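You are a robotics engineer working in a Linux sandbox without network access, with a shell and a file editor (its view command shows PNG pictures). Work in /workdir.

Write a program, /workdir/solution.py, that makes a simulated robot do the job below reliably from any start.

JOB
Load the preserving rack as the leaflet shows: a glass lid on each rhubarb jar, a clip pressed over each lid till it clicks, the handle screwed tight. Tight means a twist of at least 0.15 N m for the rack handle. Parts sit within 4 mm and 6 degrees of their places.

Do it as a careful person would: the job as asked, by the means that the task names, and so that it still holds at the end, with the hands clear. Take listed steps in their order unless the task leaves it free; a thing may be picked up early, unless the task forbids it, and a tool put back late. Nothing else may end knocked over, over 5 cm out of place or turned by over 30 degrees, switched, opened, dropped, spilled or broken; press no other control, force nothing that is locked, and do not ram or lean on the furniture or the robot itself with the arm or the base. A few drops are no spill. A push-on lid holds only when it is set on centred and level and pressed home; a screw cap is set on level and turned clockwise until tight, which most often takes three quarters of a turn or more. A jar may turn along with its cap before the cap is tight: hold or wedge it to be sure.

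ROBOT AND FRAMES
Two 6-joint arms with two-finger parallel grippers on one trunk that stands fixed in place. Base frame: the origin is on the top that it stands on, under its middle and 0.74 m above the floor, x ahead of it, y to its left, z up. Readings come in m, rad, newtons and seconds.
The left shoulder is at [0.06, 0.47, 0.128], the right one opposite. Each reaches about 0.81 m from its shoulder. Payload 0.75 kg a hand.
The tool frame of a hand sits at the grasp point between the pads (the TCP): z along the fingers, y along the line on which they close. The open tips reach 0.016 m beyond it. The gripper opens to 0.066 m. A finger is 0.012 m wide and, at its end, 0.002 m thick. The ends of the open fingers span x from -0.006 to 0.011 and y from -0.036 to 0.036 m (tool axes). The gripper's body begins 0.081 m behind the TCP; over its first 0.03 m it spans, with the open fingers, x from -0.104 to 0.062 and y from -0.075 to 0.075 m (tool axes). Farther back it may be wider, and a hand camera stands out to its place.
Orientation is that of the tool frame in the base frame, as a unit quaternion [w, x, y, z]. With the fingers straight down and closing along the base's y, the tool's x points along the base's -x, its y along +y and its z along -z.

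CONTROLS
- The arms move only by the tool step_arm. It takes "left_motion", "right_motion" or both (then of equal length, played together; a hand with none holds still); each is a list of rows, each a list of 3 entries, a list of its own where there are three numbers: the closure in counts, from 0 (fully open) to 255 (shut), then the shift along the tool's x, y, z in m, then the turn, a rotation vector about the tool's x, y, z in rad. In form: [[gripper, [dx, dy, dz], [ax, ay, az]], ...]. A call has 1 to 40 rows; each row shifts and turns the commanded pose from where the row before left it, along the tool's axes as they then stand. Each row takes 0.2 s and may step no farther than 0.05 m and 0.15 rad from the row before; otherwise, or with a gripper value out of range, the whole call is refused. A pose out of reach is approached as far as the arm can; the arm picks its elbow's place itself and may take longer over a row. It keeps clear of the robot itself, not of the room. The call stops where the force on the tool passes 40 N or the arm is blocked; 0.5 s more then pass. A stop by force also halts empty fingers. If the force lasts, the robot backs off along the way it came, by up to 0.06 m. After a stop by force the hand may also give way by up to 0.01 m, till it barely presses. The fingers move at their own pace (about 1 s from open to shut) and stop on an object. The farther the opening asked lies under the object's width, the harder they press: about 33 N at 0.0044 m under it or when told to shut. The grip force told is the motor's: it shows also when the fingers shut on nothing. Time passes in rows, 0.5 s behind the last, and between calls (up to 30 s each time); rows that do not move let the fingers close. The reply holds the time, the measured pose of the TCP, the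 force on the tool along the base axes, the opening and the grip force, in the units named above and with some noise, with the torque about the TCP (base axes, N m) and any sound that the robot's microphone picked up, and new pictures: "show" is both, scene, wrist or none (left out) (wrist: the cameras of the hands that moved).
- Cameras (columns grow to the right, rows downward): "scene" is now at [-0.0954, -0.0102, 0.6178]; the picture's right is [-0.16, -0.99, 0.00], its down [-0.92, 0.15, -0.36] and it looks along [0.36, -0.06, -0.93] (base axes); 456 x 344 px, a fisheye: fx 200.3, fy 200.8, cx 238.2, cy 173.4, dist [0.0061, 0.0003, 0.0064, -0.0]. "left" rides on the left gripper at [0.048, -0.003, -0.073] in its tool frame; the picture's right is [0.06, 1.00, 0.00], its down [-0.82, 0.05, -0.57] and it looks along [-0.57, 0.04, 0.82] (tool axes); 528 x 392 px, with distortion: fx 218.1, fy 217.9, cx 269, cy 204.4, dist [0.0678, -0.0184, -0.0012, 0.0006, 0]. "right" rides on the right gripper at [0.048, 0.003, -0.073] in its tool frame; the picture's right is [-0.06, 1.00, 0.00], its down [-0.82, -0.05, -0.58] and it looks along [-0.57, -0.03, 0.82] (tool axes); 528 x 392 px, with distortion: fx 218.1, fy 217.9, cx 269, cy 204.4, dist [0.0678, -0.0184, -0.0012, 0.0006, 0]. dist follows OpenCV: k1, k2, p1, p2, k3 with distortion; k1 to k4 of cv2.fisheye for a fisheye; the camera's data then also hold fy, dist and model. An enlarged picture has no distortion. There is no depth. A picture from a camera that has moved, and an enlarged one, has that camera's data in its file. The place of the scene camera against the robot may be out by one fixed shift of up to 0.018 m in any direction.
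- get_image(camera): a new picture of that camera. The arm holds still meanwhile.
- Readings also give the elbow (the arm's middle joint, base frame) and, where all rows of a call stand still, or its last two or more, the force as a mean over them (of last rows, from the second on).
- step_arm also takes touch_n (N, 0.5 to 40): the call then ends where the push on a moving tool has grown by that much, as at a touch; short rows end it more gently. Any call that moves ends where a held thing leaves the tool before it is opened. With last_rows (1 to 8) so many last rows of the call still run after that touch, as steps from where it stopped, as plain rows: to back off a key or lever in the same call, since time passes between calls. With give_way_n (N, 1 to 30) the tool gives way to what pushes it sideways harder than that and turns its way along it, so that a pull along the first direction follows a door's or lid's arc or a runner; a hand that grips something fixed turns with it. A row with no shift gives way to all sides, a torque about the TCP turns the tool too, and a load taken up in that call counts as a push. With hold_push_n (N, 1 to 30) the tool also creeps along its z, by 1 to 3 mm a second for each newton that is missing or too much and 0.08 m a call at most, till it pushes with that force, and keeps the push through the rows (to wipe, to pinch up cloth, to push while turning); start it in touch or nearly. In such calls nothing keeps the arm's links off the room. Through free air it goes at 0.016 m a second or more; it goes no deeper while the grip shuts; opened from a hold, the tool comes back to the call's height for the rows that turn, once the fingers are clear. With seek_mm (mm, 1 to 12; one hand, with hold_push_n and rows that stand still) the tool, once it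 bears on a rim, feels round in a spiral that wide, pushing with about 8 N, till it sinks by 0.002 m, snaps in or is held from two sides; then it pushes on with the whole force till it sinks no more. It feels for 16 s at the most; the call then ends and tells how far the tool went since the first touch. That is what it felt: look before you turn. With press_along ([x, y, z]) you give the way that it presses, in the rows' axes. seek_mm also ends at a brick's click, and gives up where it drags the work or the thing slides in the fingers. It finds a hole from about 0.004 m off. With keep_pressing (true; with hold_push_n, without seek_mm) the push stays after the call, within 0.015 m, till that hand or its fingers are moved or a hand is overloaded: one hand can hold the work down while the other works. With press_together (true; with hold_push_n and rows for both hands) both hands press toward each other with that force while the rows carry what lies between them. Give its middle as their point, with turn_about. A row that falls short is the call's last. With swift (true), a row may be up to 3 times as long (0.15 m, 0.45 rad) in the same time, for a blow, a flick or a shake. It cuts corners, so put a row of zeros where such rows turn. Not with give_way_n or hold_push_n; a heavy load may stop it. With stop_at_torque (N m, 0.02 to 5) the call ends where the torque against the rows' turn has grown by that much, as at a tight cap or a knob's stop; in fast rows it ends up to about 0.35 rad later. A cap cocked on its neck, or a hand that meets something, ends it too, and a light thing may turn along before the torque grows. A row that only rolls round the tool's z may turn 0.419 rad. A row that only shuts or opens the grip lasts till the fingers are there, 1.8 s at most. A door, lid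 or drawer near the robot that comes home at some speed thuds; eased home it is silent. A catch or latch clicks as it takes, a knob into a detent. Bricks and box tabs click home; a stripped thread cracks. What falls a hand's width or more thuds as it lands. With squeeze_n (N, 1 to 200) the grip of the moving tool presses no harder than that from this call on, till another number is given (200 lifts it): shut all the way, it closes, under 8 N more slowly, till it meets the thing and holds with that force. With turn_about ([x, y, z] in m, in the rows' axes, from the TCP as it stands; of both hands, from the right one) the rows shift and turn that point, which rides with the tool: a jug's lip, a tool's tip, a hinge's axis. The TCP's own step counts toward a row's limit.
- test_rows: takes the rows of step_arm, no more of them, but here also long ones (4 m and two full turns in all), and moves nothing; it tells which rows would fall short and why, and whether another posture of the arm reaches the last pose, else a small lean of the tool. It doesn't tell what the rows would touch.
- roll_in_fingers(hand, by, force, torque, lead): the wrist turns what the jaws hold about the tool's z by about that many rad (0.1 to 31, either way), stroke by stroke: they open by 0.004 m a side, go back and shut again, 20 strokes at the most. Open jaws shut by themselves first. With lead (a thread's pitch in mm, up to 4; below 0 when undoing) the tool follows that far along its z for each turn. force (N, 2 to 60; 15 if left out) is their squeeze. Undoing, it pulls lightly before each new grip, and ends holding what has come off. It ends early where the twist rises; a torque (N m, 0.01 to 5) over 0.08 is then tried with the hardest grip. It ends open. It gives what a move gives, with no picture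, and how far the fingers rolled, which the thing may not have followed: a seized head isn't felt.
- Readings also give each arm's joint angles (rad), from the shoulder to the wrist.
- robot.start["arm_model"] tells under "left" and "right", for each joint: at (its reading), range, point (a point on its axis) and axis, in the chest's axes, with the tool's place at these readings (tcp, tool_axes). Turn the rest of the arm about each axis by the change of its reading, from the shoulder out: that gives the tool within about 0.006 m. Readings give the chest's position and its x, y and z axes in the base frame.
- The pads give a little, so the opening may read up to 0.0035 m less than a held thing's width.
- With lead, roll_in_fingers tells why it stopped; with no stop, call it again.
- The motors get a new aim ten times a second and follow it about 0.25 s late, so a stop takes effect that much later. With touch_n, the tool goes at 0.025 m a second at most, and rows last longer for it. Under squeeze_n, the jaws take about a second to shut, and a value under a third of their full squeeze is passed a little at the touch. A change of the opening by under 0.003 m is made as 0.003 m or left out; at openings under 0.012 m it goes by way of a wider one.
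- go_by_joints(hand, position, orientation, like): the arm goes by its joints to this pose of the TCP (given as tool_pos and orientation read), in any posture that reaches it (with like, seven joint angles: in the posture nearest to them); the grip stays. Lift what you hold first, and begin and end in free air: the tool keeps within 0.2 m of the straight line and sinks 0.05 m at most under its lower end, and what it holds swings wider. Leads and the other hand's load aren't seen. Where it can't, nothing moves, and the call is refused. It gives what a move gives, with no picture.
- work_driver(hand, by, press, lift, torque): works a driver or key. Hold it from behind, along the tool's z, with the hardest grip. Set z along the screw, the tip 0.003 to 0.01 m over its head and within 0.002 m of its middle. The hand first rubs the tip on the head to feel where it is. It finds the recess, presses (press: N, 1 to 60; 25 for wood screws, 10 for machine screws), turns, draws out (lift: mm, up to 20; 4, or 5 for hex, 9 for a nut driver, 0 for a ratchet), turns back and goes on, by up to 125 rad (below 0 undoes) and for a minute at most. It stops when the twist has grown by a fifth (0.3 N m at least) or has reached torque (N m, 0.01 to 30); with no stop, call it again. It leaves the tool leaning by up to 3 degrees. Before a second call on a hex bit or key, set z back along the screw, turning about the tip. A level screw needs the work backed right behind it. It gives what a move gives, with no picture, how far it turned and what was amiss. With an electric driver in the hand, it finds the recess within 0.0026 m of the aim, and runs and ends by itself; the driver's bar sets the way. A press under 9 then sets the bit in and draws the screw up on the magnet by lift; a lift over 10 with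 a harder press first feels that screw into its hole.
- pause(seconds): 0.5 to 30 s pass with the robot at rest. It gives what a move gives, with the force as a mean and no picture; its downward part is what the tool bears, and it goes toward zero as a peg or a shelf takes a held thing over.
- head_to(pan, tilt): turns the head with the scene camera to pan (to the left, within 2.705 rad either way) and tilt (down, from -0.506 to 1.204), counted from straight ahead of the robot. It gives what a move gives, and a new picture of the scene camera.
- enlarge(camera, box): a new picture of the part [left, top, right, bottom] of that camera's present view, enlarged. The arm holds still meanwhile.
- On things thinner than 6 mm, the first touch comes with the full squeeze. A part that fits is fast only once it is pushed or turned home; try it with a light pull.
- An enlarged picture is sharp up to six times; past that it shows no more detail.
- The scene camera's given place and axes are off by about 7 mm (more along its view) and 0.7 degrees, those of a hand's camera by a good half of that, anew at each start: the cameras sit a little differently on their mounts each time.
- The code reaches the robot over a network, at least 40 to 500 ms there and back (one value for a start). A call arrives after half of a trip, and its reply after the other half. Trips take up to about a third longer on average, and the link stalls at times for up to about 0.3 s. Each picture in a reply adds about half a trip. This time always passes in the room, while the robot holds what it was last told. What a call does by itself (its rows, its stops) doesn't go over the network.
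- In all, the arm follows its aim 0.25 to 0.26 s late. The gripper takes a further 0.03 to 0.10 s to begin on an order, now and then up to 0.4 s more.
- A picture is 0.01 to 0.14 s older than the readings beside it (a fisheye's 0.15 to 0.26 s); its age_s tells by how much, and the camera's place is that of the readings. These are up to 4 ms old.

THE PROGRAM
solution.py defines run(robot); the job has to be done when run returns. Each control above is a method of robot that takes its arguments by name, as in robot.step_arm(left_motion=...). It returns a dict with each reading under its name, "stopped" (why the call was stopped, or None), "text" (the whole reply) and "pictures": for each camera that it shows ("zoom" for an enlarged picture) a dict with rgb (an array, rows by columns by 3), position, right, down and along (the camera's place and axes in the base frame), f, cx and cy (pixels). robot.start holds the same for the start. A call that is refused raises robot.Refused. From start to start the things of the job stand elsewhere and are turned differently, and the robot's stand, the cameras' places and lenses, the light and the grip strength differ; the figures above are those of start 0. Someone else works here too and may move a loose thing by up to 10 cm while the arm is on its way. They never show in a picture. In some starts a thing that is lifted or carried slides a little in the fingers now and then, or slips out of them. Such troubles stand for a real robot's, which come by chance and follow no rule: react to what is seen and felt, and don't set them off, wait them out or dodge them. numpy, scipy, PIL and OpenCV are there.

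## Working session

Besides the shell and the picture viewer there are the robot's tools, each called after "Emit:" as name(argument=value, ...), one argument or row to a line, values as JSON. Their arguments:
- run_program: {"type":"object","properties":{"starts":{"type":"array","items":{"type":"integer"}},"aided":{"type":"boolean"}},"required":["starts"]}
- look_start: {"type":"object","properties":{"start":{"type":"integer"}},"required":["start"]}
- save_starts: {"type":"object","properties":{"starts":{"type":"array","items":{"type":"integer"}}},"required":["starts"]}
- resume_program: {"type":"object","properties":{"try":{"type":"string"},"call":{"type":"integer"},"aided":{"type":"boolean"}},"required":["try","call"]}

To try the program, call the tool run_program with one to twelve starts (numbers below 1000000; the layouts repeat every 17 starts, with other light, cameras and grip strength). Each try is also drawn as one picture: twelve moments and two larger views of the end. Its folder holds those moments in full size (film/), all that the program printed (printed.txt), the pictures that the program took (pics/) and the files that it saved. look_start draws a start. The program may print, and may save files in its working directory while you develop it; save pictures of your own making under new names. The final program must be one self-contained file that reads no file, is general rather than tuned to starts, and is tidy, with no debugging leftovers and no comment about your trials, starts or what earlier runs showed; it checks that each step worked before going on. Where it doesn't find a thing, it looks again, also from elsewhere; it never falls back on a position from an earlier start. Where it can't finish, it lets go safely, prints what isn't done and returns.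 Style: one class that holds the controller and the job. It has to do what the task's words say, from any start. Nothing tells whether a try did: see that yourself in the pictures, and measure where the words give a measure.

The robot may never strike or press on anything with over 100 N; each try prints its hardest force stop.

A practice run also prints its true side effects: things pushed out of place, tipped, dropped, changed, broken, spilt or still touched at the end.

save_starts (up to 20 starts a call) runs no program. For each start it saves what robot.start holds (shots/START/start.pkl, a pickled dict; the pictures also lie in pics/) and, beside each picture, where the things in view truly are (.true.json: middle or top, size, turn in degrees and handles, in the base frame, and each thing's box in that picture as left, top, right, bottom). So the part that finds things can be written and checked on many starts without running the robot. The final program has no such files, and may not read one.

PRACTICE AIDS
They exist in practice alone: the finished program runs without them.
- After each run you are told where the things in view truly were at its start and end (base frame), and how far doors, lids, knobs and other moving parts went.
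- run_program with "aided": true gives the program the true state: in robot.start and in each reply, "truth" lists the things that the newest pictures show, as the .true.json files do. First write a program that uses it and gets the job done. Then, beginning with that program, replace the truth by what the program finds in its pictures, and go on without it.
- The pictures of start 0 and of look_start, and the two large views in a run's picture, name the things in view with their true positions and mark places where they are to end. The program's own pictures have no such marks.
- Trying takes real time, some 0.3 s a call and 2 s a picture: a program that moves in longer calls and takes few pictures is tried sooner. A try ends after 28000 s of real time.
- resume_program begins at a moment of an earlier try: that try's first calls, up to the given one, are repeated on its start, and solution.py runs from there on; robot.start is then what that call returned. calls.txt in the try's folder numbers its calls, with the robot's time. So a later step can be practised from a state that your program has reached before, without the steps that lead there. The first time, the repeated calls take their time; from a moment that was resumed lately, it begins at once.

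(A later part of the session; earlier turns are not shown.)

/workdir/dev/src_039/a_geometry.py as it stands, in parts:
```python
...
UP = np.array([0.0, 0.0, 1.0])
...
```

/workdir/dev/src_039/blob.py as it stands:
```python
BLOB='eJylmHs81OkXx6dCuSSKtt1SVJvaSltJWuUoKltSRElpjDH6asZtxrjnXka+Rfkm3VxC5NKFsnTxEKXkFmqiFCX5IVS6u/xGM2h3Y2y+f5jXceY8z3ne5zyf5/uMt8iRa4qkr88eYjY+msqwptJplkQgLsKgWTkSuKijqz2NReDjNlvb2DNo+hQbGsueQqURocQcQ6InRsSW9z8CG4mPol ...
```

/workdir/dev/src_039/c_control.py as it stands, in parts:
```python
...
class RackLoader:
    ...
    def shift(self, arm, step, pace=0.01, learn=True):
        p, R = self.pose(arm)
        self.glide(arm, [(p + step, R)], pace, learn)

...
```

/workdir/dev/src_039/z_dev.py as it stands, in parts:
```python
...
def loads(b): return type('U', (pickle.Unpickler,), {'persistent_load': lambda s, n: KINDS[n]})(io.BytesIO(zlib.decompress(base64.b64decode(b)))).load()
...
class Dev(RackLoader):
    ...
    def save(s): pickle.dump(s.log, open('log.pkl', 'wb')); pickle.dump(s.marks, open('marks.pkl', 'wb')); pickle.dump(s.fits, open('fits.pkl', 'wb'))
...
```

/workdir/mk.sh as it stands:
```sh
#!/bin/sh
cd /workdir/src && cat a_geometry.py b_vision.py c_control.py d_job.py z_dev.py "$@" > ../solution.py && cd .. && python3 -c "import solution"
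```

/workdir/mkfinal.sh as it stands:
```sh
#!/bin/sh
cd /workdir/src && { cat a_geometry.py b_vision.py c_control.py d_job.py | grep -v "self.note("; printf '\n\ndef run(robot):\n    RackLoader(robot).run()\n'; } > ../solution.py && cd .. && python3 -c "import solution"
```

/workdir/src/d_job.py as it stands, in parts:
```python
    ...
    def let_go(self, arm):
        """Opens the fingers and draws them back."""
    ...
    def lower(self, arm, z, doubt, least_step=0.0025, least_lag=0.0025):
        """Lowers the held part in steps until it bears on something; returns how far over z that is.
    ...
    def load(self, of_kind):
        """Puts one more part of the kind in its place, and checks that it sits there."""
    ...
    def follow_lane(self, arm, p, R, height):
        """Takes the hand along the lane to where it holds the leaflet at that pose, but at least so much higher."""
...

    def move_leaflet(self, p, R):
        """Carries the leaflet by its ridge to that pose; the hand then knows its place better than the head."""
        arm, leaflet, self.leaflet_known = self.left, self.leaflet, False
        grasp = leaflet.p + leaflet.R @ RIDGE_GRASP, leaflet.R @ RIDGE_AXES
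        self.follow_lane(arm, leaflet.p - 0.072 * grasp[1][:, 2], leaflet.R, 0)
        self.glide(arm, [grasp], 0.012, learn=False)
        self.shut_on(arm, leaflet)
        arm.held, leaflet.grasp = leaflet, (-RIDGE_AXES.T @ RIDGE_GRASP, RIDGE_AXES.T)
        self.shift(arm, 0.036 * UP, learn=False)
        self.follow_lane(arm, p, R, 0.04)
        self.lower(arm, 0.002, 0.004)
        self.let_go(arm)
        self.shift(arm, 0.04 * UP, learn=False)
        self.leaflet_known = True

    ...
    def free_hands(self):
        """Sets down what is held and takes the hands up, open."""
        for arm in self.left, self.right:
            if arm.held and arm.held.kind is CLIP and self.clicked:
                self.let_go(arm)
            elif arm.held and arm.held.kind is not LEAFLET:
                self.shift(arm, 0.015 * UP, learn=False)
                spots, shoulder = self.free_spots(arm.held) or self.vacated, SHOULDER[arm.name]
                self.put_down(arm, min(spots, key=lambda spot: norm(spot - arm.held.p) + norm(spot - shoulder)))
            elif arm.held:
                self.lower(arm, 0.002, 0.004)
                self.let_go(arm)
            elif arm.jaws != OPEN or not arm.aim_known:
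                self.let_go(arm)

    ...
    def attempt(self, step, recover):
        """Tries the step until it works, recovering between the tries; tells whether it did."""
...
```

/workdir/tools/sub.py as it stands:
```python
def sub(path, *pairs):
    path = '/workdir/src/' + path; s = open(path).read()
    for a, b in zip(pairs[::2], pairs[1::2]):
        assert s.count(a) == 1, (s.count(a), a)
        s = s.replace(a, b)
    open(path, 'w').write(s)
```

View /workdir/runs/038_start140/film.png

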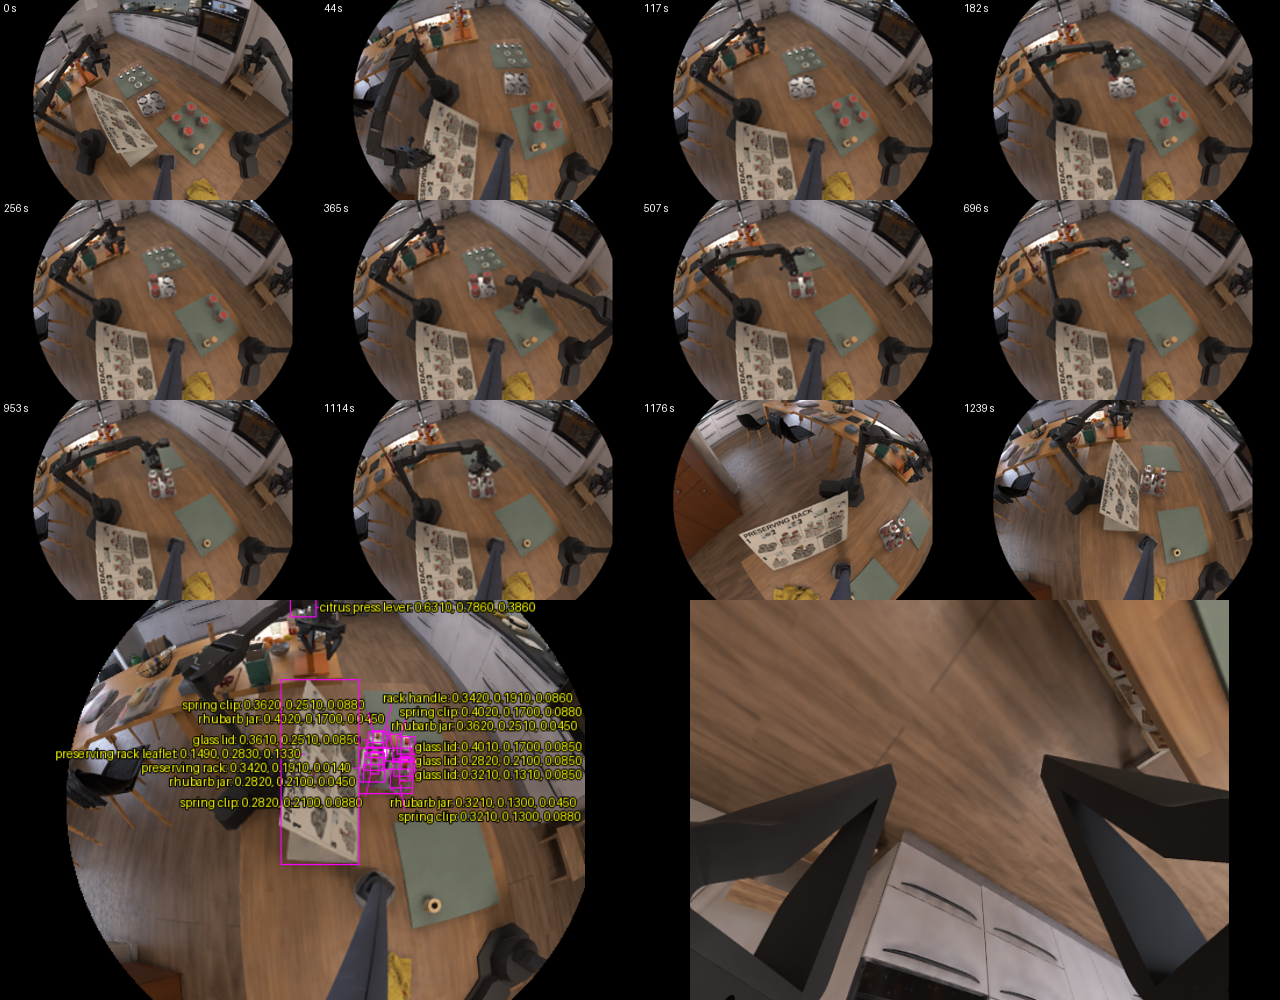

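```bash
cd /workdir/src; python3 - <<'E'
import sys; sys.path.insert(0,'../tools')
from sub import sub
sub('d_job.py',
"""    def move_leaflet(self, p, R):
""",
'''    def set_leaflet_down(self):
        """Lowers the leaflet and lets go; where its foot catches on something, it tries a little to either side."""
        arm, sidesteps = self.left, [-0.008, 0.016, -0.024, 0.032]
        while self.lower(arm, 0.002, 0.004) > 0.02 and sidesteps:
            self.shift(arm, 0.008 * UP + sidesteps.pop(0) * self.leaflet.R[:, 1], learn=False)
        self.let_go(arm)

    def move_leaflet(self, p, R):
''',
"""        self.follow_lane(arm, p, R, 0.04)
        self.lower(arm, 0.002, 0.004)
        self.let_go(arm)
""",
"""        self.follow_lane(arm, p, R, 0.04)
        self.set_leaflet_down()
""",
"""            elif arm.held:
                self.lower(arm, 0.002, 0.004)
                self.let_go(arm)
""",
"""            elif arm.held:
                self.set_leaflet_down()
""")
E
cat > t10.py <<'E'
def run(robot):
    s = Dev(robot)
    try:
        if all(s.attempt(step, s.withdraw) for step in (s.get_ready, s.park_leaflet)):
            old = loads(BLOB)
            for k in 'rack', 'cups', 'stud', 'leaflet_home': setattr(s, k, old[k])
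            s.attempt(s.withdraw, s.free_hands); print(s.attempt(s.return_leaflet, s.withdraw))
    finally: s.save()
E
cd ..; ./mk.sh blob.py t10.py
```

```text
(no output)
```

Emit:
run_program(
  starts=[140,157,139],
  aided=true,
)

```text
start 140: the program ran to its end; ended at 171 s after 76 calls; force stops 0; side effects: none; picture: runs/040_start140/film.png
truly, at the start (base frame, m): preserving rack middle [0.379, 0.111, 0.014], turned 29.0 degrees; rhubarb jar middle [0.159, -0.11, 0.047], turned 57.0 degrees; glass lid middle [0.594, 0.152, 0.018], turned 39.0 degrees; rhubarb jar middle [0.24, -0.049, 0.047], turned 25.0 degrees; glass lid middle [0.658, 0.218, 0.018], turned 39.0 degrees; rhubarb jar middle [0.223, -0.209, 0.047], turned 70.0 degrees; glass lid middle [0.533, 0.226, 0.018], turned 39.0 degrees; rhubarb jar middle [0.308, -0.138, 0.047], turned 37.0 degrees; glass lid middle [0.598, 0.292, 0.018], turned 39.0 degrees; spring clip middle [0.757, 0.26, 0.029], turned 43.0 degrees; spring clip middle [0.718, 0.308, 0.029], turned 34.0 degrees; spring clip middle [0.678, 0.356, 0.029], turned 41.0 degrees; spring clip middle [0.639, 0.404, 0.029], turned 36.0 degrees; rack handle middle [0.057, -0.148, 0.08], turned 45.0 degrees; preserving rack leaflet middle [0.183, 0.263, 0.133], turned 43.0 degrees; lid board middle [0.617, 0.281, 0.005], turned 39.0 degrees
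truly, at the end (base frame, m): preserving rack middle [0.379, 0.111, 0.014], turned 29.0 degrees; rhubarb jar middle [0.159, -0.11, 0.047], turned 57.0 degrees; glass lid middle [0.594, 0.152, 0.018], turned 39.0 degrees; rhubarb jar middle [0.24, -0.049, 0.047], turned 25.0 degrees; glass lid middle [0.658, 0.218, 0.018], turned 39.0 degrees; rhubarb jar middle [0.223, -0.209, 0.047], turned 70.0 degrees; glass lid middle [0.533, 0.226, 0.018], turned 39.0 degrees; rhubarb jar middle [0.308, -0.138, 0.047], turned 37.0 degrees; glass lid middle [0.598, 0.292, 0.018], turned 39.0 degrees; spring clip middle [0.757, 0.26, 0.029], turned 43.0 degrees; spring clip middle [0.718, 0.308, 0.029], turned 34.0 degrees; spring clip middle [0.678, 0.356, 0.029], turned 41.0 degrees; spring clip middle [0.639, 0.404, 0.029], turned 36.0 degrees; rack handle middle [0.057, -0.148, 0.08], turned 45.0 degrees; preserving rack leaflet middle [0.151, 0.261, 0.133], turned 41.0 degrees; lid board middle [0.617, 0.281, 0.005], turned 39.0 degrees
True

start 157: the program ran to its end; ended at 160 s after 76 calls; force stops 0; side effects: none; picture: runs/040_start157/film.png
truly, at the start (base frame, m): preserving rack middle [0.379, 0.111, 0.014], turned 29.0 degrees; rhubarb jar middle [0.159, -0.11, 0.047], turned 57.0 degrees; glass lid middle [0.594, 0.152, 0.018], turned 39.0 degrees; rhubarb jar middle [0.24, -0.049, 0.047], turned 25.0 degrees; glass lid middle [0.658, 0.218, 0.018], turned 39.0 degrees; rhubarb jar middle [0.223, -0.209, 0.047], turned 70.0 degrees; glass lid middle [0.533, 0.226, 0.018], turned 39.0 degrees; rhubarb jar middle [0.308, -0.138, 0.047], turned 37.0 degrees; glass lid middle [0.598, 0.292, 0.018], turned 39.0 degrees; spring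 clip middle [0.757, 0.26, 0.029], turned 43.0 degrees; spring clip middle [0.718, 0.308, 0.029], turned 34.0 degrees; spring clip middle [0.678, 0.356, 0.029], turned 41.0 degrees; spring clip middle [0.639, 0.404, 0.029], turned 36.0 degrees; rack handle middle [0.057, -0.148, 0.08], turned 45.0 degrees; preserving rack leaflet middle [0.183, 0.263, 0.133], turned 43.0 degrees; lid board middle [0.617, 0.281, 0.005], turned 39.0 degrees
truly, at the end (base frame, m): preserving rack middle [0.379, 0.111, 0.014], turned 29.0 degrees; rhubarb jar middle [0.159, -0.11, 0.047], turned 57.0 degrees; glass lid middle [0.594, 0.152, 0.018], turned 39.0 degrees; rhubarb jar middle [0.24, -0.049, 0.047], turned 25.0 degrees; glass lid middle [0.658, 0.218, 0.018], turned 39.0 degrees; rhubarb jar middle [0.223, -0.209, 0.047], turned 70.0 degrees; glass lid middle [0.533, 0.226, 0.018], turned 39.0 degrees; rhubarb jar middle [0.308, -0.138, 0.047], turned 37.0 degrees; glass lid middle [0.598, 0.292, 0.018], turned 39.0 degrees; spring clip middle [0.757, 0.26, 0.029], turned 43.0 degrees; spring clip middle [0.718, 0.308, 0.029], turned 34.0 degrees; spring clip middle [0.678, 0.356, 0.029], turned 41.0 degrees; spring clip middle [0.639, 0.404, 0.029], turned 36.0 degrees; rack handle middle [0.057, -0.148, 0.08], turned 45.0 degrees; preserving rack leaflet middle [0.149, 0.261, 0.133], turned 41.0 degrees; lid board middle [0.617, 0.281, 0.005], turned 39.0 degrees
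True

start 139: the program ran to its end; ended at 156 s after 65 calls; force stops 0; side effects: none; picture: runs/040_start139/film.png
truly, at the start (base frame, m): preserving rack middle [0.374, 0.111, 0.014], turned 60.0 degrees; rhubarb jar middle [0.159, -0.107, 0.047], turned 48.0 degrees; glass lid middle [0.582, 0.156, 0.018], turned 39.0 degrees; rhubarb jar middle [0.249, -0.06, 0.047], turned 16.0 degrees; glass lid middle [0.647, 0.222, 0.018], turned 39.0 degrees; rhubarb jar middle [0.207, -0.214, 0.047], turned 61.0 degrees; glass lid middle [0.522, 0.23, 0.018], turned 39.0 degrees; rhubarb jar middle [0.302, -0.157, 0.047], turned 28.0 degrees; glass lid middle [0.587, 0.296, 0.018], turned 39.0 degrees; spring clip middle [0.746, 0.263, 0.029], turned 43.0 degrees; spring clip middle [0.707, 0.311, 0.029], turned 34.0 degrees; spring clip middle [0.668, 0.36, 0.029], turned 41.0 degrees; spring clip middle [0.629, 0.408, 0.029], turned 36.0 degrees; rack handle middle [0.052, -0.129, 0.08], turned 36.0 degrees; preserving rack leaflet middle [0.257, 0.342, 0.133], turned 37.0 degrees; lid board middle [0.606, 0.285, 0.005], turned 39.0 degrees
truly, at the end (base frame, m): preserving rack middle [0.374, 0.111, 0.014], turned 60.0 degrees; rhubarb jar middle [0.159, -0.107, 0.047], turned 48.0 degrees; glass lid middle [0.582, 0.156, 0.018], turned 39.0 degrees; rhubarb jar middle [0.249, -0.06, 0.047], turned 16.0 degrees; glass lid middle [0.647, 0.222, 0.018], turned 39.0 degrees; rhubarb jar middle [0.207, -0.214, 0.047], turned 61.0 degrees; glass lid middle [0.522, 0.23, 0.018], turned 39.0 degrees; rhubarb jar middle [0.302, -0.157, 0.047], turned 28.0 degrees; glass lid middle [0.587, 0.296, 0.018], turned 39.0 degrees; spring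 clip middle [0.746, 0.263, 0.029], turned 43.0 degrees; spring clip middle [0.707, 0.311, 0.029], turned 34.0 degrees; spring clip middle [0.668, 0.36, 0.029], turned 41.0 degrees; spring clip middle [0.629, 0.408, 0.029], turned 36.0 degrees; rack handle middle [0.052, -0.129, 0.08], turned 36.0 degrees; preserving rack leaflet middle [0.16, 0.265, 0.133], turned 43.0 degrees; lid board middle [0.606, 0.285, 0.005], turned 39.0 degrees
truly, parts that move: citrus press lever turns from 80 (shut) to 0 (open) degrees: 80 at the start, 80 to 80 on the way, 80 at the end
True
```

```bash
cd /workdir; for r in 140 157 139; do echo == $r; awk '$1>=30' runs/040_start$r/notes.txt | grep -E "lowered|TROUBLE|TEXT|leaflet q" | cut -c1-150; done; awk '$1>=44 && $1<=70' runs/040_start140/notes.txt | cut -c1-140 | sed 's/trim \[[^]]*\]//'
```

```text
== 140
32 leaflet q 0.62 [-186.3  159.1   -6.8] [28.5  1.3] 
46 lowered 76.4
49 lowered 81.0
52 lowered 85.3
68 lowered 7.9
76 leaflet q 0.50 [154.6 254.6  -1.5] [40.9  1.2] true [0.151, 0.261] foot 0.0 yaw 41.0 tilt 0
== 157
33 leaflet q 0.59 [-198.1  154.2   -6.8] [29.2  1. ] 
47 lowered 75.4
50 lowered 79.4
53 lowered 83.1
69 lowered 5.0
76 leaflet q 0.46 [147.9 266.7  -3.4] [40.8  0.5] true [0.149, 0.261] foot 0.0 yaw 41.0 tilt 0
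== 139
32 leaflet q 0.61 [-224.1  125.9   -7. ] [30.6  0.6] 
58 lowered -6.1
65 leaflet q 0.48 [146.8 260.5   0.1] [43.3  0.3] true [0.16, 0.265] foot 0.0 yaw 43.0 tilt 0
44   glide l [ 0.6  1.7 -5.4] err [ 0.1 -1.4  0. ]  F [-0.9 -6.  10.5]
45   glide l [-0.1  1.4 -8. ] err [ 1.4 -1.1  6.6]  F [  1.6 -10.4  21.7]
46   glide l [ -1.4   1.1 -14.6] err [ 3.4 -0.6 12.2]  F [ -2.5 -14.1  32.1]
46 lowered 76.4
47   glide l [7.5 2.8 8.3] err [-1.4 -0.4 -1.3]  F [ -2.3   5.5 -10.2]
48   glide l [ 0.  0. -8.] err [ 1.5 -2.3  4.4]  F [ -3.5 -10.   19.3]
49   glide l [ -1.5   2.3 -12.4] err [ 2.4 -3.1 11.3]  F [ -4.8 -13.9  28.7]
49 lowered 81.0
50   glide l [-14.6  -6.4   6.8] err [ 0.2 -2.4 -1.8]  F [ 1.2 -4.6 -4.6]
51   glide l [ 0.  0. -8.] err [ 1.1 -1.3  5.5]  F [-2.  -8.  19.3]
52   glide l [ -1.1   1.3 -13.5] err [ 2.9 -1.3 12.1]  F [ -3.9 -12.1  32.4]
52 lowered 85.3
53   glide l [22.3  8.4 10.9] err [-1.8 -0.4 -2.3]  F [-3.3  6.5 -9.9]
54   glide l [ 0.  0. -8.] err [ 0.  -1.5 -2.8]  F [-2.2 -4.9  5.2]
55   glide l [-0.   1.5 -5.2] err [-0.8 -1.1 -2.2]  F [ 0.9 -5.5  5.2]
56   glide l [ 0.8  1.1 -5.8] err [-0.1 -0.1 -1.4]  F [-2.4 -5.6  5.4]
57   glide l [ 0.1  0.1 -6.6] err [-0.5 -0.8 -2.1]  F [-1.1 -5.9  5.2]
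58   glide l [ 0.5  0.8 -5.9] err [-0.5 -1.7 -2.7]  F [ 1.4 -4.9  5.6]
59   glide l [ 0.5  1.7 -5.3] err [-0.2 -0.6 -2.2]  F [-3.8 -4.5  4.6]
60   glide l [ 0.2  0.6 -5.8] err [-1.1 -1.2 -2.6]  F [-1.6 -6.3  3.6]
61   glide l [ 1.1  1.2 -5.4] err [-0.7 -1.4 -2.1]  F [-3.3 -6.7  4.7]
62   glide l [ 0.7  1.4 -5.9] err [-0.2 -0.3 -2.1]  F [-3.  -6.   4.3]
63   glide l [ 0.2  0.3 -5.9] err [-0.7 -0.6 -3.1]  F [-1.3 -5.8  4.5]
64   glide l [ 0.7  0.6 -2.2] err [-0.7 -0.4 -1.6]  F [-1.2 -6.8  5.9]
65   glide l [ 0.7  0.4 -0.9] err [-0.2 -0.2  0.7]  F [-3.1 -7.   9. ]
66   glide l [ 0.2  0.2 -3.2] err [ 0.3 -0.3  3.3]  F [ 1.  -6.9 13. ]
67   glide l [-0.3  0.3 -6.7] err [1.3 0.1 6.2]  F [ 0.6 -4.8 16.7]
68   glide l [-1.3 -0.1 -9.8] err [3.2 0.3 9. ]  F [ 2.1 -4.9 26.3]
68 lowered 7.9
70   glide l [-27.   -8.4  35. ] err [-0.6 -1.2  0.3]  F [-1.7 -2.8 -5.3]
```

```bash
cd /workdir/src; python3 - <<'E'
import sys; sys.path.insert(0,'../tools')
from sub import sub
sub('d_job.py',"[-0.008, 0.016, -0.024, 0.032]","[-0.008, -0.008, 0.024, 0.008]")
E
cd ..; ./mkfinal.sh; mkdir -p dev/src_041 && cp src/*.py dev/src_041/; cp solution.py dev/final_041.py; grep -nE "note|open\(|pickle|truth|print|Dev" solution.py; awk 'length>120' solution.py | wc -l; grep -c "^class " solution.py; wc -l solution.py; tail -32 solution.py; md5sum solution.py
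```

```text
1556:                print(f"At {self.now['time_s']:.0f} s: {trouble}.")
1571:        print("Not done: " + ", ".join(undone) + "." if undone else "The rack is loaded and its handle is tight.")
0
1
1575 solution.py
        else:
            self.take_stock()

    def attempt(self, step, recover):
        """Tries the step until it works, recovering between the tries; tells whether it did."""
        for count in range(TRIES):
            try:
                if count:
                    recover()
                step()
                return True
            except (RuntimeError, ValueError, self.robot.Refused) as trouble:
                print(f"At {self.now['time_s']:.0f} s: {trouble}.")
        return False

    def run(self):
        steps = [(f"{of_kind.name} {number}", partial(self.load, of_kind))
                 for of_kind in (JAR, LID, CLIP) for number in (1, 2, 3, 4)]
        steps += [("setting the handle on", partial(self.load, HANDLE)), ("tightening the handle", self.screw_handle)]
        if all(self.attempt(step, self.withdraw) for step in (self.get_ready, self.park_leaflet, self.take_stock)):
            while steps and self.attempt(steps[0][1], self.start_over):
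                steps.pop(0)
        undone = [name for name, _ in steps]
        free = self.attempt(self.withdraw, self.free_hands)
        if self.leaflet and not (free and self.attempt(self.return_leaflet, self.withdraw)):
            undone.append("putting the leaflet back")
            self.attempt(self.free_hands, self.free_hands)
        print("Not done: " + ", ".join(undone) + "." if undone else "The rack is loaded and its handle is tight.")


def run(robot):
    RackLoader(robot).run()
327f2aef344ca3b013b4f8670e67df22  solution.py
```

Emit:
run_program(
  starts=[200,201,202,203,204,205,206,207,208,209,210,211],
)

```text
start 200: the program ran to its end; ended at 1338 s after 745 calls; force stops 0; side effects: none; picture: runs/041_start200/film.png
truly, at the start (base frame, m): preserving rack middle [0.345, 0.104, 0.014], turned 36.0 degrees; rhubarb jar middle [0.158, -0.107, 0.047], turned 60.0 degrees; glass lid middle [0.582, 0.166, 0.018], turned 45.0 degrees; rhubarb jar middle [0.236, -0.042, 0.047], turned 28.0 degrees; glass lid middle [0.64, 0.238, 0.018], turned 45.0 degrees; rhubarb jar middle [0.227, -0.202, 0.047], turned 73.0 degrees; glass lid middle [0.515, 0.233, 0.018], turned 45.0 degrees; rhubarb jar middle [0.308, -0.126, 0.047], turned 40.0 degrees; glass lid middle [0.572, 0.305, 0.018], turned 45.0 degrees; spring clip middle [0.734, 0.29, 0.029], turned 49.0 degrees; spring clip middle [0.69, 0.334, 0.029], turned 40.0 degrees; spring clip middle [0.646, 0.377, 0.029], turned 47.0 degrees; spring clip middle [0.602, 0.421, 0.029], turned 42.0 degrees; rack handle middle [0.058, -0.151, 0.08], turned 48.0 degrees; preserving rack leaflet middle [0.135, 0.248, 0.133], turned 40.0 degrees; lid board middle [0.592,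 0.297, 0.005], turned 45.0 degrees
truly, at the end (base frame, m): preserving rack middle [0.345, 0.104, 0.014], turned 36.0 degrees; rhubarb jar middle [0.408, 0.094, 0.045], turned 90.0 degrees; glass lid middle [0.353, 0.166, 0.085], turned 30.0 degrees; rhubarb jar middle [0.354, 0.166, 0.045], turned 64.0 degrees; glass lid middle [0.408, 0.094, 0.085], turned 15.0 degrees; rhubarb jar middle [0.335, 0.041, 0.045], turned 85.0 degrees; glass lid middle [0.282, 0.112, 0.085], turned 14.0 degrees; rhubarb jar middle [0.282, 0.113, 0.045], turned 66.0 degrees; glass lid middle [0.336, 0.042, 0.085], turned 4.0 degrees; spring clip middle [0.408, 0.094, 0.088], turned 37.0 degrees; spring clip middle [0.354, 0.166, 0.088], turned 37.0 degrees; spring clip middle [0.282, 0.113, 0.088], turned 36.0 degrees; spring clip middle [0.335, 0.041, 0.088], turned 37.0 degrees; rack handle middle [0.345, 0.104, 0.086], turned 89.0 degrees; preserving rack leaflet middle [0.131, 0.251, 0.133], turned 25.0 degrees; lid board middle [0.592, 0.297, 0.005], turned 45.0 degrees
truly, parts that move: citrus press lever turns from 80 (shut) to 0 (open) degrees: 80 at the start, 80 to 80 on the way, 80 at the end
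At 230 s: the jar is not where it was.
The rack is loaded and its handle is tight.

start 201: the simulator could not run this start; take another

start 202: the simulator could not run this start; take another

start 203: the program ran to its end; ended at 1287 s after 785 calls; force stops 0; side effects: none; picture: runs/041_start203/film.png
truly, at the start (base frame, m): preserving rack middle [0.35, 0.124, 0.014], turned 64.0 degrees; rhubarb jar middle [0.157, -0.108, 0.047], turned 53.0 degrees; glass lid middle [0.585, 0.155, 0.018], turned 44.0 degrees; rhubarb jar middle [0.243, -0.054, 0.047], turned 21.0 degrees; glass lid middle [0.644, 0.225, 0.018], turned 44.0 degrees; rhubarb jar middle [0.214, -0.211, 0.047], turned 66.0 degrees; glass lid middle [0.519, 0.223, 0.018], turned 44.0 degrees; rhubarb jar middle [0.303, -0.147, 0.047], turned 33.0 degrees; glass lid middle [0.579, 0.294, 0.018], turned 44.0 degrees; spring clip middle [0.74, 0.275, 0.029], turned 48.0 degrees; spring clip middle [0.697, 0.32, 0.029], turned 39.0 degrees; spring clip middle [0.654, 0.365, 0.029], turned 46.0 degrees; spring clip middle [0.611, 0.409, 0.029], turned 41.0 degrees; rack handle middle [0.052, -0.139, 0.08], turned 41.0 degrees; preserving rack leaflet middle [0.155, 0.267, 0.133], turned 45.0 degrees; jar board middle [0.187, -0.142, 0.025], turned 41.0 degrees
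truly, at the end (base frame, m): preserving rack middle [0.349, 0.124, 0.014], turned 64.0 degrees; rhubarb jar middle [0.33, 0.185, 0.045], turned 85.0 degrees; glass lid middle [0.369, 0.064, 0.085], turned 24.0 degrees; rhubarb jar middle [0.41, 0.145, 0.045], turned 46.0 degrees; glass lid middle [0.41, 0.146, 0.085], turned 19.0 degrees; rhubarb jar middle [0.37, 0.064, 0.045], turned 92.0 degrees; glass lid middle [0.288, 0.104, 0.085], turned 10.0 degrees; rhubarb jar middle [0.289, 0.104, 0.045], turned 59.0 degrees; glass lid middle [0.329, 0.185, 0.085], turned 14.0 degrees; spring clip middle [0.41, 0.145, 0.088], turned 63.0 degrees; spring clip middle [0.33, 0.185, 0.088], turned 64.0 degrees; spring clip middle [0.37, 0.064, 0.088], turned 63.0 degrees; spring clip middle [0.289, 0.104, 0.088], turned 64.0 degrees; rack handle middle [0.349, 0.124, 0.086], turned 95.0 degrees; preserving rack leaflet middle [0.157, 0.259, 0.133], turned 43.0 degrees; lid board middle [0.599, 0.285, 0.005], turned 44.0 degrees
truly, parts that move: citrus press lever turns from 80 (shut) to 0 (open) degrees: 80 at the start, 80 to 80 on the way, 80 at the end
At 494 s: the lid is not where it was.
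The rack is loaded and its handle is tight.

start 204: the simulator could not run this start; take another

start 205: the simulator could not run this start; take another

start 206: the simulator could not run this start; take another

start 207: the program ran to its end; ended at 1354 s after 920 calls; force stops 0; side effects: none; picture: runs/041_start207/film.png
truly, at the start (base frame, m): preserving rack middle [0.374, 0.111, 0.014], turned 60.0 degrees; rhubarb jar middle [0.159, -0.107, 0.047], turned 48.0 degrees; glass lid middle [0.582, 0.156, 0.018], turned 39.0 degrees; rhubarb jar middle [0.249, -0.06, 0.047], turned 16.0 degrees; glass lid middle [0.647, 0.222, 0.018], turned 39.0 degrees; rhubarb jar middle [0.207, -0.214, 0.047], turned 61.0 degrees; glass lid middle [0.522, 0.23, 0.018], turned 39.0 degrees; rhubarb jar middle [0.302, -0.157, 0.047], turned 28.0 degrees; glass lid middle [0.587, 0.296, 0.018], turned 39.0 degrees; spring clip middle [0.746, 0.263, 0.029], turned 43.0 degrees; spring clip middle [0.707, 0.311, 0.029], turned 34.0 degrees; spring clip middle [0.668, 0.36, 0.029], turned 41.0 degrees; spring clip middle [0.629, 0.408, 0.029], turned 36.0 degrees; rack handle middle [0.052, -0.129, 0.08], turned 36.0 degrees; preserving rack leaflet middle [0.257, 0.342, 0.133], turned 37.0 degrees; jar board middle [0.186, -0.143, 0.025], turned 36.0 degrees
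truly, at the end (base frame, m): preserving rack middle [0.374, 0.111, 0.014], turned 60.0 degrees; rhubarb jar middle [0.358, 0.174, 0.045], turned 84.0 degrees; glass lid middle [0.358, 0.174, 0.085], turned 28.0 degrees; rhubarb jar middle [0.435, 0.129, 0.045], turned 45.0 degrees; glass lid middle [0.436, 0.129, 0.085], turned 19.0 degrees; rhubarb jar middle [0.389, 0.05, 0.045], turned 78.0 degrees; glass lid middle [0.313, 0.096, 0.085], turned 6.0 degrees; rhubarb jar middle [0.313, 0.096, 0.045], turned 48.0 degrees; glass lid middle [0.389, 0.05, 0.085], turned 8.0 degrees; spring clip middle [0.435, 0.129, 0.088], turned 58.0 degrees; spring clip middle [0.358, 0.174, 0.088], turned 58.0 degrees; spring clip middle [0.389, 0.05, 0.088], turned 58.0 degrees; spring clip middle [0.313, 0.096, 0.088], turned 57.0 degrees; rack handle middle [0.374, 0.111, 0.086], turned 89.0 degrees; preserving rack leaflet middle [0.242, 0.352, 0.133], turned 40.0 degrees; citrus press lever middle [0.631, 0.786, 0.386], turned to 80.0 degrees (shut 80.0, open 0.0)
truly, parts that move: citrus press lever turns from 80 (shut) to 0 (open) degrees: 80 at the start, 80 to 80 on the way, 80 at the end
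At 207 s: the jar is not where it was.
The rack is loaded and its handle is tight.

start 208: the program ran to its end; ended at 1758 s after 1012 calls; force stops 0; side effects: none; picture: runs/041_start208/film.png
truly, at the start (base frame, m): preserving rack middle [0.379, 0.111, 0.014], turned 29.0 degrees; rhubarb jar middle [0.159, -0.11, 0.047], turned 57.0 degrees; glass lid middle [0.594, 0.152, 0.018], turned 39.0 degrees; rhubarb jar middle [0.24, -0.049, 0.047], turned 25.0 degrees; glass lid middle [0.658, 0.218, 0.018], turned 39.0 degrees; rhubarb jar middle [0.223, -0.209, 0.047], turned 70.0 degrees; glass lid middle [0.533, 0.226, 0.018], turned 39.0 degrees; rhubarb jar middle [0.308, -0.138, 0.047], turned 37.0 degrees; glass lid middle [0.598, 0.292, 0.018], turned 39.0 degrees; spring clip middle [0.757, 0.26, 0.029], turned 43.0 degrees; spring clip middle [0.718, 0.308, 0.029], turned 34.0 degrees; spring clip middle [0.678, 0.356, 0.029], turned 41.0 degrees; spring clip middle [0.639, 0.404, 0.029], turned 36.0 degrees; rack handle middle [0.057, -0.148, 0.08], turned 45.0 degrees; preserving rack leaflet middle [0.183, 0.263, 0.133], turned 43.0 degrees
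truly, at the end (base frame, m): preserving rack middle [0.38, 0.111, 0.014], turned 29.0 degrees; rhubarb jar middle [0.442, 0.094, 0.045], turned 101.0 degrees; glass lid middle [0.399, 0.173, 0.085], turned 32.0 degrees; rhubarb jar middle [0.399, 0.172, 0.045], turned 59.0 degrees; glass lid middle [0.442, 0.093, 0.085], turned 11.0 degrees; rhubarb jar middle [0.363, 0.05, 0.045], turned 99.0 degrees; glass lid middle [0.319, 0.128, 0.085], turned 7.0 degrees; rhubarb jar middle [0.318, 0.129, 0.045], turned 67.0 degrees; glass lid middle [0.364, 0.05, 0.085], turned 0.0 degrees; spring clip middle [0.399, 0.172, 0.088], turned 30.0 degrees; spring clip middle [0.318, 0.129, 0.088], turned 30.0 degrees; spring clip middle [0.442, 0.094, 0.088], turned 31.0 degrees; spring clip middle [0.363, 0.05, 0.088], turned 30.0 degrees; rack handle middle [0.541, 0.242, 0.08], turned 126.0 degrees; preserving rack leaflet middle [0.177, 0.268, 0.133], turned 40.0 degrees; lid board middle [0.617, 0.281, 0.005], turned 39.0 degrees
At 353 s: the jar is not where it was.
At 1016 s: the clip is not where it was.
At 1623 s: the rack is not where it was.
At 1632 s: the rack is not where it was.
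At 1639 s: the rack is not where it was.
At 1648 s: the rack is not where it was.
Not done: setting the handle on, tightening the handle.

start 209: the program ran to its end; ended at 1153 s after 811 calls; force stops 0; side effects: none; picture: runs/041_start209/film.png
truly, at the start (base frame, m): preserving rack middle [0.338, 0.11, 0.014], turned 37.0 degrees; rhubarb jar middle [0.159, -0.11, 0.047], turned 57.0 degrees; glass lid middle [0.612, 0.134, 0.018], turned 47.0 degrees; rhubarb jar middle [0.24, -0.049, 0.047], turned 25.0 degrees; glass lid middle [0.668, 0.208, 0.018], turned 47.0 degrees; rhubarb jar middle [0.223, -0.209, 0.047], turned 70.0 degrees; glass lid middle [0.543, 0.199, 0.018], turned 47.0 degrees; rhubarb jar middle [0.308, -0.138, 0.047], turned 37.0 degrees; glass lid middle [0.598, 0.273, 0.018], turned 47.0 degrees; spring clip middle [0.76, 0.263, 0.029], turned 51.0 degrees; spring clip middle [0.714, 0.306, 0.029], turned 42.0 degrees; spring clip middle [0.669, 0.348, 0.029], turned 49.0 degrees; spring clip middle [0.623, 0.39, 0.029], turned 44.0 degrees; rack handle middle [0.057, -0.148, 0.08], turned 45.0 degrees; preserving rack leaflet middle [0.28, 0.354, 0.133], turned 46.0 degrees; jar board middle [0.191, -0.141, 0.025], turned 45.0 degrees
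truly, at the end (base frame, m): preserving rack middle [0.338, 0.11, 0.014], turned 37.0 degrees; rhubarb jar middle [0.401, 0.101, 0.045], turned 88.0 degrees; glass lid middle [0.348, 0.172, 0.085], turned 39.0 degrees; rhubarb jar middle [0.348, 0.172, 0.045], turned 47.0 degrees; glass lid middle [0.402, 0.102, 0.085], turned 16.0 degrees; rhubarb jar middle [0.33, 0.047, 0.045], turned 87.0 degrees; glass lid middle [0.274, 0.119, 0.085], turned 18.0 degrees; rhubarb jar middle [0.274, 0.119, 0.045], turned 62.0 degrees; glass lid middle [0.331, 0.047, 0.085], turned 8.0 degrees; spring clip middle [0.401, 0.101, 0.088], turned 37.0 degrees; spring clip middle [0.348, 0.172, 0.088], turned 38.0 degrees; spring clip middle [0.33, 0.047, 0.088], turned 38.0 degrees; spring clip middle [0.274, 0.119, 0.088], turned 39.0 degrees; rack handle middle [0.338, 0.11, 0.086], turned 86.0 degrees; preserving rack leaflet middle [0.283, 0.361, 0.133], turned 49.0 degrees; citrus press lever middle [0.631, 0.786, 0.386], turned to 80.0 degrees (shut 80.0, open 0.0)
truly, parts that move: citrus press lever turns from 80 (shut) to 0 (open) degrees: 80 at the start, 80 to 80 on the way, 80 at the end
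At 591 s: the clip is not where it was.
The rack is loaded and its handle is tight.

start 210: the program ran to its end; ended at 1282 s after 748 calls; force stops 0; side effects: none; picture: runs/041_start210/film.png
truly, at the start (base frame, m): preserving rack middle [0.334, 0.105, 0.014], turned 63.0 degrees; rhubarb jar middle [0.176, -0.122, 0.047], turned 56.0 degrees; glass lid middle [0.575, 0.152, 0.018], turned 43.0 degrees; rhubarb jar middle [0.258, -0.063, 0.047], turned 24.0 degrees; glass lid middle [0.635, 0.222, 0.018], turned 43.0 degrees; rhubarb jar middle [0.238, -0.221, 0.047], turned 69.0 degrees; glass lid middle [0.51, 0.221, 0.018], turned 43.0 degrees; rhubarb jar middle [0.324, -0.152, 0.047], turned 36.0 degrees; glass lid middle [0.57, 0.291, 0.018], turned 43.0 degrees; spring clip middle [0.731, 0.271, 0.029], turned 47.0 degrees; spring clip middle [0.688, 0.316, 0.029], turned 38.0 degrees; spring clip middle [0.646, 0.361, 0.029], turned 45.0 degrees; spring clip middle [0.603, 0.406, 0.029], turned 40.0 degrees; rack handle middle [0.073, -0.159, 0.08], turned 44.0 degrees; preserving rack leaflet middle [0.22, 0.337, 0.133], turned 45.0 degrees; lid board middle [0.589, 0.282, 0.005], turned 43.0 degrees
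truly, at the end (base frame, m): preserving rack middle [0.334, 0.104, 0.014], turned 63.0 degrees; rhubarb jar middle [0.395, 0.125, 0.045], turned 86.0 degrees; glass lid middle [0.315, 0.165, 0.085], turned 17.0 degrees; rhubarb jar middle [0.315, 0.165, 0.045], turned 37.0 degrees; glass lid middle [0.395, 0.125, 0.085], turned 23.0 degrees; rhubarb jar middle [0.354, 0.043, 0.045], turned 88.0 degrees; glass lid middle [0.274, 0.086, 0.085], turned 13.0 degrees; rhubarb jar middle [0.273, 0.085, 0.045], turned 57.0 degrees; glass lid middle [0.355, 0.043, 0.085], turned 4.0 degrees; spring clip middle [0.395, 0.125, 0.088], turned 63.0 degrees; spring clip middle [0.315, 0.165, 0.088], turned 63.0 degrees; spring clip middle [0.354, 0.043, 0.088], turned 63.0 degrees; spring clip middle [0.273, 0.085, 0.088], turned 63.0 degrees; rack handle middle [0.334, 0.104, 0.086], turned 107.0 degrees; preserving rack leaflet middle [0.222, 0.333, 0.133], turned 45.0 degrees; citrus press lever middle [0.631, 0.786, 0.386], turned to 80.0 degrees (shut 80.0, open 0.0)
truly, parts that move: citrus press lever turns from 80 (shut) to 0 (open) degrees: 80 at the start, 80 to 80 on the way, 80 at the end
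The rack is loaded and its handle is tight.

start 211: the simulator could not run this start; take another
```

```bash
cd /workdir; awk '$2>1440' runs/041_start208/calls.txt | grep -v step_arm | awk '{printf "%s:%s ",$1,$2}' | fold -w 200; echo; ls runs/041_start208/pics/*.png | tail -34 | xargs -n1 basename | tr '\n' ' '; ls runs/041_start208; f=$(ls runs/041_start208/pics/*left.json | tail -1); cat $f | tr -d ' \n' | cut -c1-600
```

```text
839:1454.5 849:1468.4 863:1487.4 872:1499.7 882:1513.6 891:1525.8 903:1542.0 919:1563.5 933:1582.4 946:1599.9 959:1617.3 962:1623.1 965:1632.2 968:1639.8 971:1648.5 974:1659.1 987:1682.5 988:1683.1 10
11:1756.8 1012:1757.5 
664_left.png 666_left.png 685_left.png 687_left.png 689_left.png 700_left.png 702_left.png 705_left.png 708_left.png 711_left.png 730_left.png 740_left.png 756_left.png 767_left.png 780_left.png 792_left.png 802_left.png 816_left.png 830_left.png 841_left.png 850_left.png 853_left.png 862_left.png 865_left.png 870_left.png 893_left.png 903_left.png 918_left.png 927_left.png 937_left.png 946_left.png 958_left.png 975_left.png 989_left.png calls.txt
film
film.png
pics
printed.txt
solution.py
{"position":[0.3257,0.1773,0.1675],"right":[0.8234,0.5674,-0.0132],"down":[0.0749,-0.0855,0.9935],"along":[0.5626,-0.819,-0.1129],"f":218.1,"cx":269.0,"cy":204.4,"fy":217.9,"dist":[0.0678,-0.0184,-0.0012,0.0006,0],"model":"radial","age_s":0.04}
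```

View /workdir/runs/041_start208/film.png

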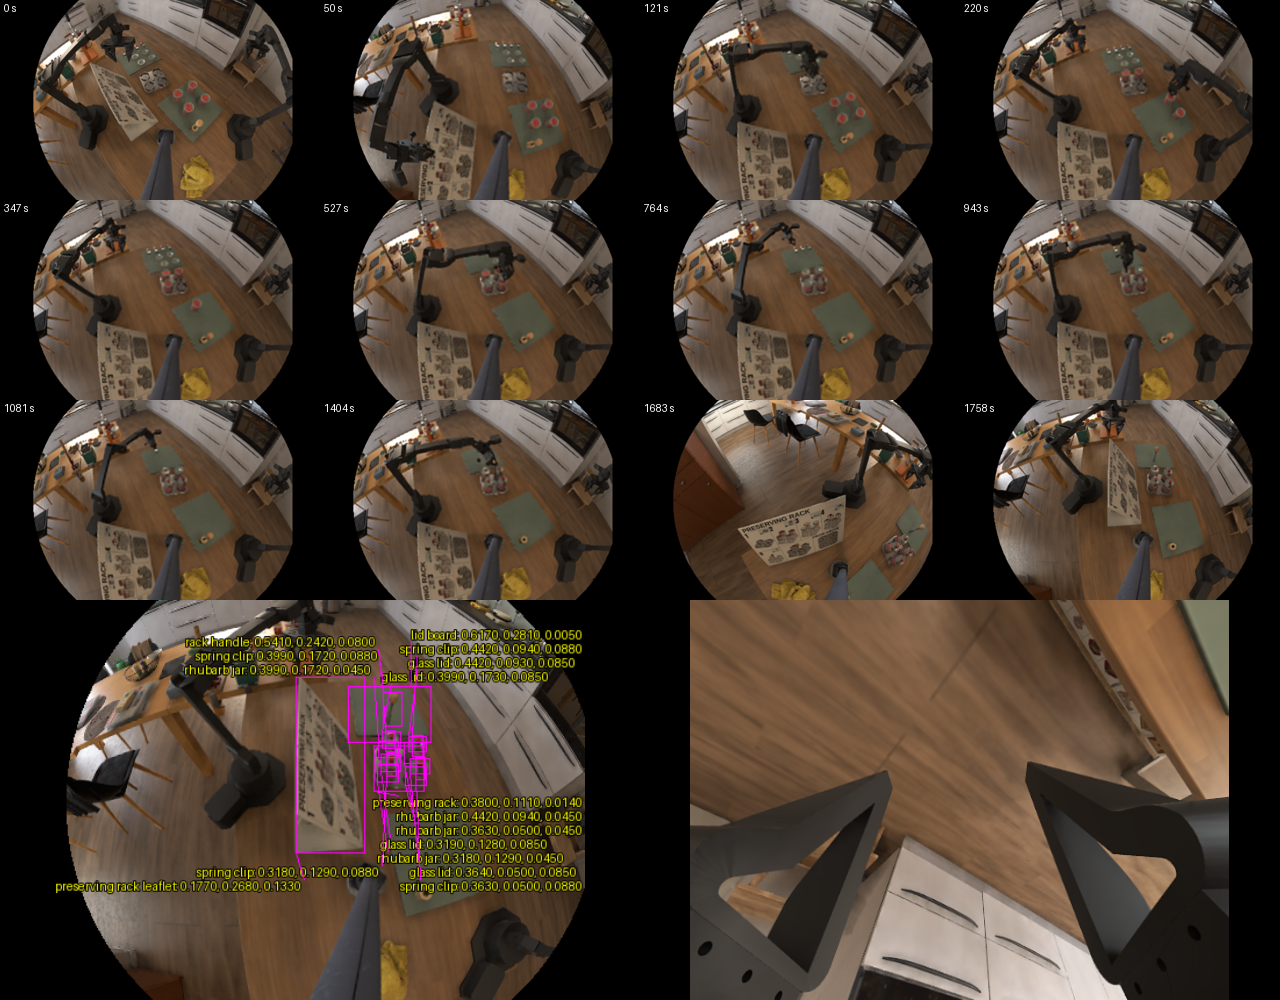

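```bash
cd /workdir; python3 - <<'E'
import cv2,json,glob,numpy as np
fs=sorted(glob.glob('runs/041_start208/pics/*_left.png'),key=lambda f:int(f.split('/')[-1].split('_')[0]))
print(len(fs),[f.split('/')[-1][:-9] for f in fs[-45:]])
C=[l.split() for l in open('runs/041_start208/calls.txt')]
print([(c[0],c[1]) for c in C if c[-1]=='get_image'][-48:])
for f in fs[-40:]:
    j=json.load(open(f[:-3]+'json')); print(f.split('/')[-1][:-9],j['position'],np.round(j['along'],2),end=' | ')
sel=fs[-40:]
ims=[cv2.putText(cv2.resize(cv2.imread(f),(330,245)),f.split('/')[-1][:-9],(5,20),0,.7,(0,255,255),2) for f in sel[::2]]
cv2.imwrite('view/a.png',np.vstack([np.hstack(ims[i:i+5]) for i in range(0,20,5)]))
E
```

```text
145 ['638', '651', '653', '662', '664', '666', '685', '687', '689', '700', '702', '705', '708', '711', '730', '740', '756', '767', '780', '792', '802', '816', '830', '841', '850', '853', '862', '865', '870', '893', '903', '918', '927', '937', '946', '958', '975', '989', '1002', '1015', '1018', '1021', '1025', '1028', '1031']
[('587', '1083.1'), ('589', '1088.3'), ('602', '1108.2'), ('604', '1110.7'), ('613', '1123.0'), ('615', '1128.0'), ('617', '1131.3'), ('635', '1159.6'), ('637', '1165.7'), ('639', '1168.2'), ('650', '1184.8'), ('652', '1193.1'), ('655', '1199.1'), ('657', '1202.3'), ('660', '1206.2'), ('679', '1232.0'), ('689', '1245.7'), ('704', '1265.8'), ('715', '1280.7'), ('728', '1298.2'), ('740', '1315.0'), ('750', '1328.8'), ('763', '1346.6'), ('777', '1366.0'), ('788', '1381.3'), ('797', '1394.0'), ('800', '1399.7'), ('808', '1412.7'), ('811', '1417.2'), ('816', '1423.5'), ('839', '1454.5'), ('849', '1468.4'), ('863', '1487.4'), ('872', '1499.7'), ('882', '1513.6'), ('891', '1525.8'), ('903', '1542.0'), ('919', '1563.5'), ('933', '1582.4'), ('946', '1599.9'),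 ('959', '1617.3'), ('962', '1623.1'), ('965', '1632.2'), ('968', '1639.8'), ('971', '1648.5'), ('974', '1659.1'), ('988', '1683.1'), ('1012', '1757.5')]
666 [0.4112, 0.1242, 0.227] [ 0.36 -0.43 -0.83] | 685 [0.4109, 0.1274, 0.227] [ 0.39 -0.45 -0.8 ] | 687 [0.049, -0.0565, 0.2507] [ 0.05 -0.9  -0.44] | 689 [0.0441, -0.0793, 0.2174] [ 0.04 -0.91 -0.41] | 700 [0.0446, -0.082, 0.2344] [ 0.03 -0.9  -0.44] | 702 [0.3376, 0.1637, 0.2928] [ 0.5  -0.73 -0.46] | 705 [0.3388, 0.1664, 0.2433] [ 0.49 -0.74 -0.45] | 708 [0.3381, 0.1667, 0.2123] [ 0.49 -0.74 -0.46] | 711 [0.3379, 0.1649, 0.1991] [ 0.48 -0.75 -0.46] | 730 [0.3344, 0.1692, 0.196] [ 0.5  -0.76 -0.43] | 740 [0.3333, 0.1708, 0.1905] [ 0.5  -0.77 -0.4 ] | 756 [0.3342, 0.167, 0.1909] [ 0.51 -0.77 -0.37] | 767 [0.3347, 0.1693, 0.1899] [ 0.52 -0.78 -0.36] | 780 [0.3317, 0.168, 0.1896] [ 0.52 -0.78 -0.35] | 792 [0.3329, 0.1705, 0.1875] [ 0.52 -0.79 -0.33] | 802 [0.334, 0.1667, 0.1862] [ 0.53 -0.79 -0.32] | 816 [0.3343, 0.1687, 0.1848] [ 0.53 -0.79 -0.3 ] | 830 [0.3332, 0.1668, 0.1837] [ 0.53 -0.8  -0.29] | 841 [0.3337, 0.1732, 0.1828] [ 0.54 -0.79 -0.27] | 850 [0.3287, 0.1719, 0.1815] [ 0.55 -0.8  -0.26] | 853 [0.335, 0.1739, 0.2756] [ 0.52 -0.82 -0.25] | 862 [0.3325, 0.1762, 0.2237] [ 0.52 -0.82 -0.23] | 865 [0.3318, 0.1756, 0.1893] [ 0.51 -0.83 -0.23] | 870 [0.3302, 0.1741, 0.1781] [ 0.52 -0.82 -0.23] | 893 [0.3269, 0.1784, 0.1749] [ 0.52 -0.83 -0.21] | 903 [0.3289, 0.1772, 0.1745] [ 0.53 -0.83 -0.19] | 918 [0.3301, 0.1741, 0.1738] [ 0.52 -0.83 -0.18] | 927 [0.3301, 0.1769, 0.1736] [ 0.53 -0.83 -0.18] | 937 [0.3262, 0.1754, 0.1725] [ 0.54 -0.83 -0.16] | 946 [0.3265, 0.1791, 0.1713] [ 0.54 -0.83 -0.15] | 958 [0.3279, 0.1746, 0.1707] [ 0.55 -0.82 -0.14] | 975 [0.3281, 0.1757, 0.1683] [ 0.56 -0.82 -0.12] | 989 [0.3257, 0.1773,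 0.1675] [ 0.56 -0.82 -0.11] | 1002 [0.3277, 0.1811, 0.1661] [ 0.56 -0.82 -0.11] | 1015 [0.3261, 0.1799, 0.1649] [ 0.56 -0.82 -0.09] | 1018 [0.3298, 0.1787, 0.2645] [ 0.52 -0.85 -0.1 ] | 1021 [0.3293, 0.1789, 0.2647] [ 0.52 -0.85 -0.1 ] | 1025 [0.3284, 0.1784, 0.2645] [ 0.52 -0.85 -0.1 ] | 1028 [0.3292, 0.1783, 0.2673] [ 0.52 -0.85 -0.1 ] | 1031 [0.4456, 0.2359, 0.1705] [ 0.98 -0.15 -0.09] | 
```

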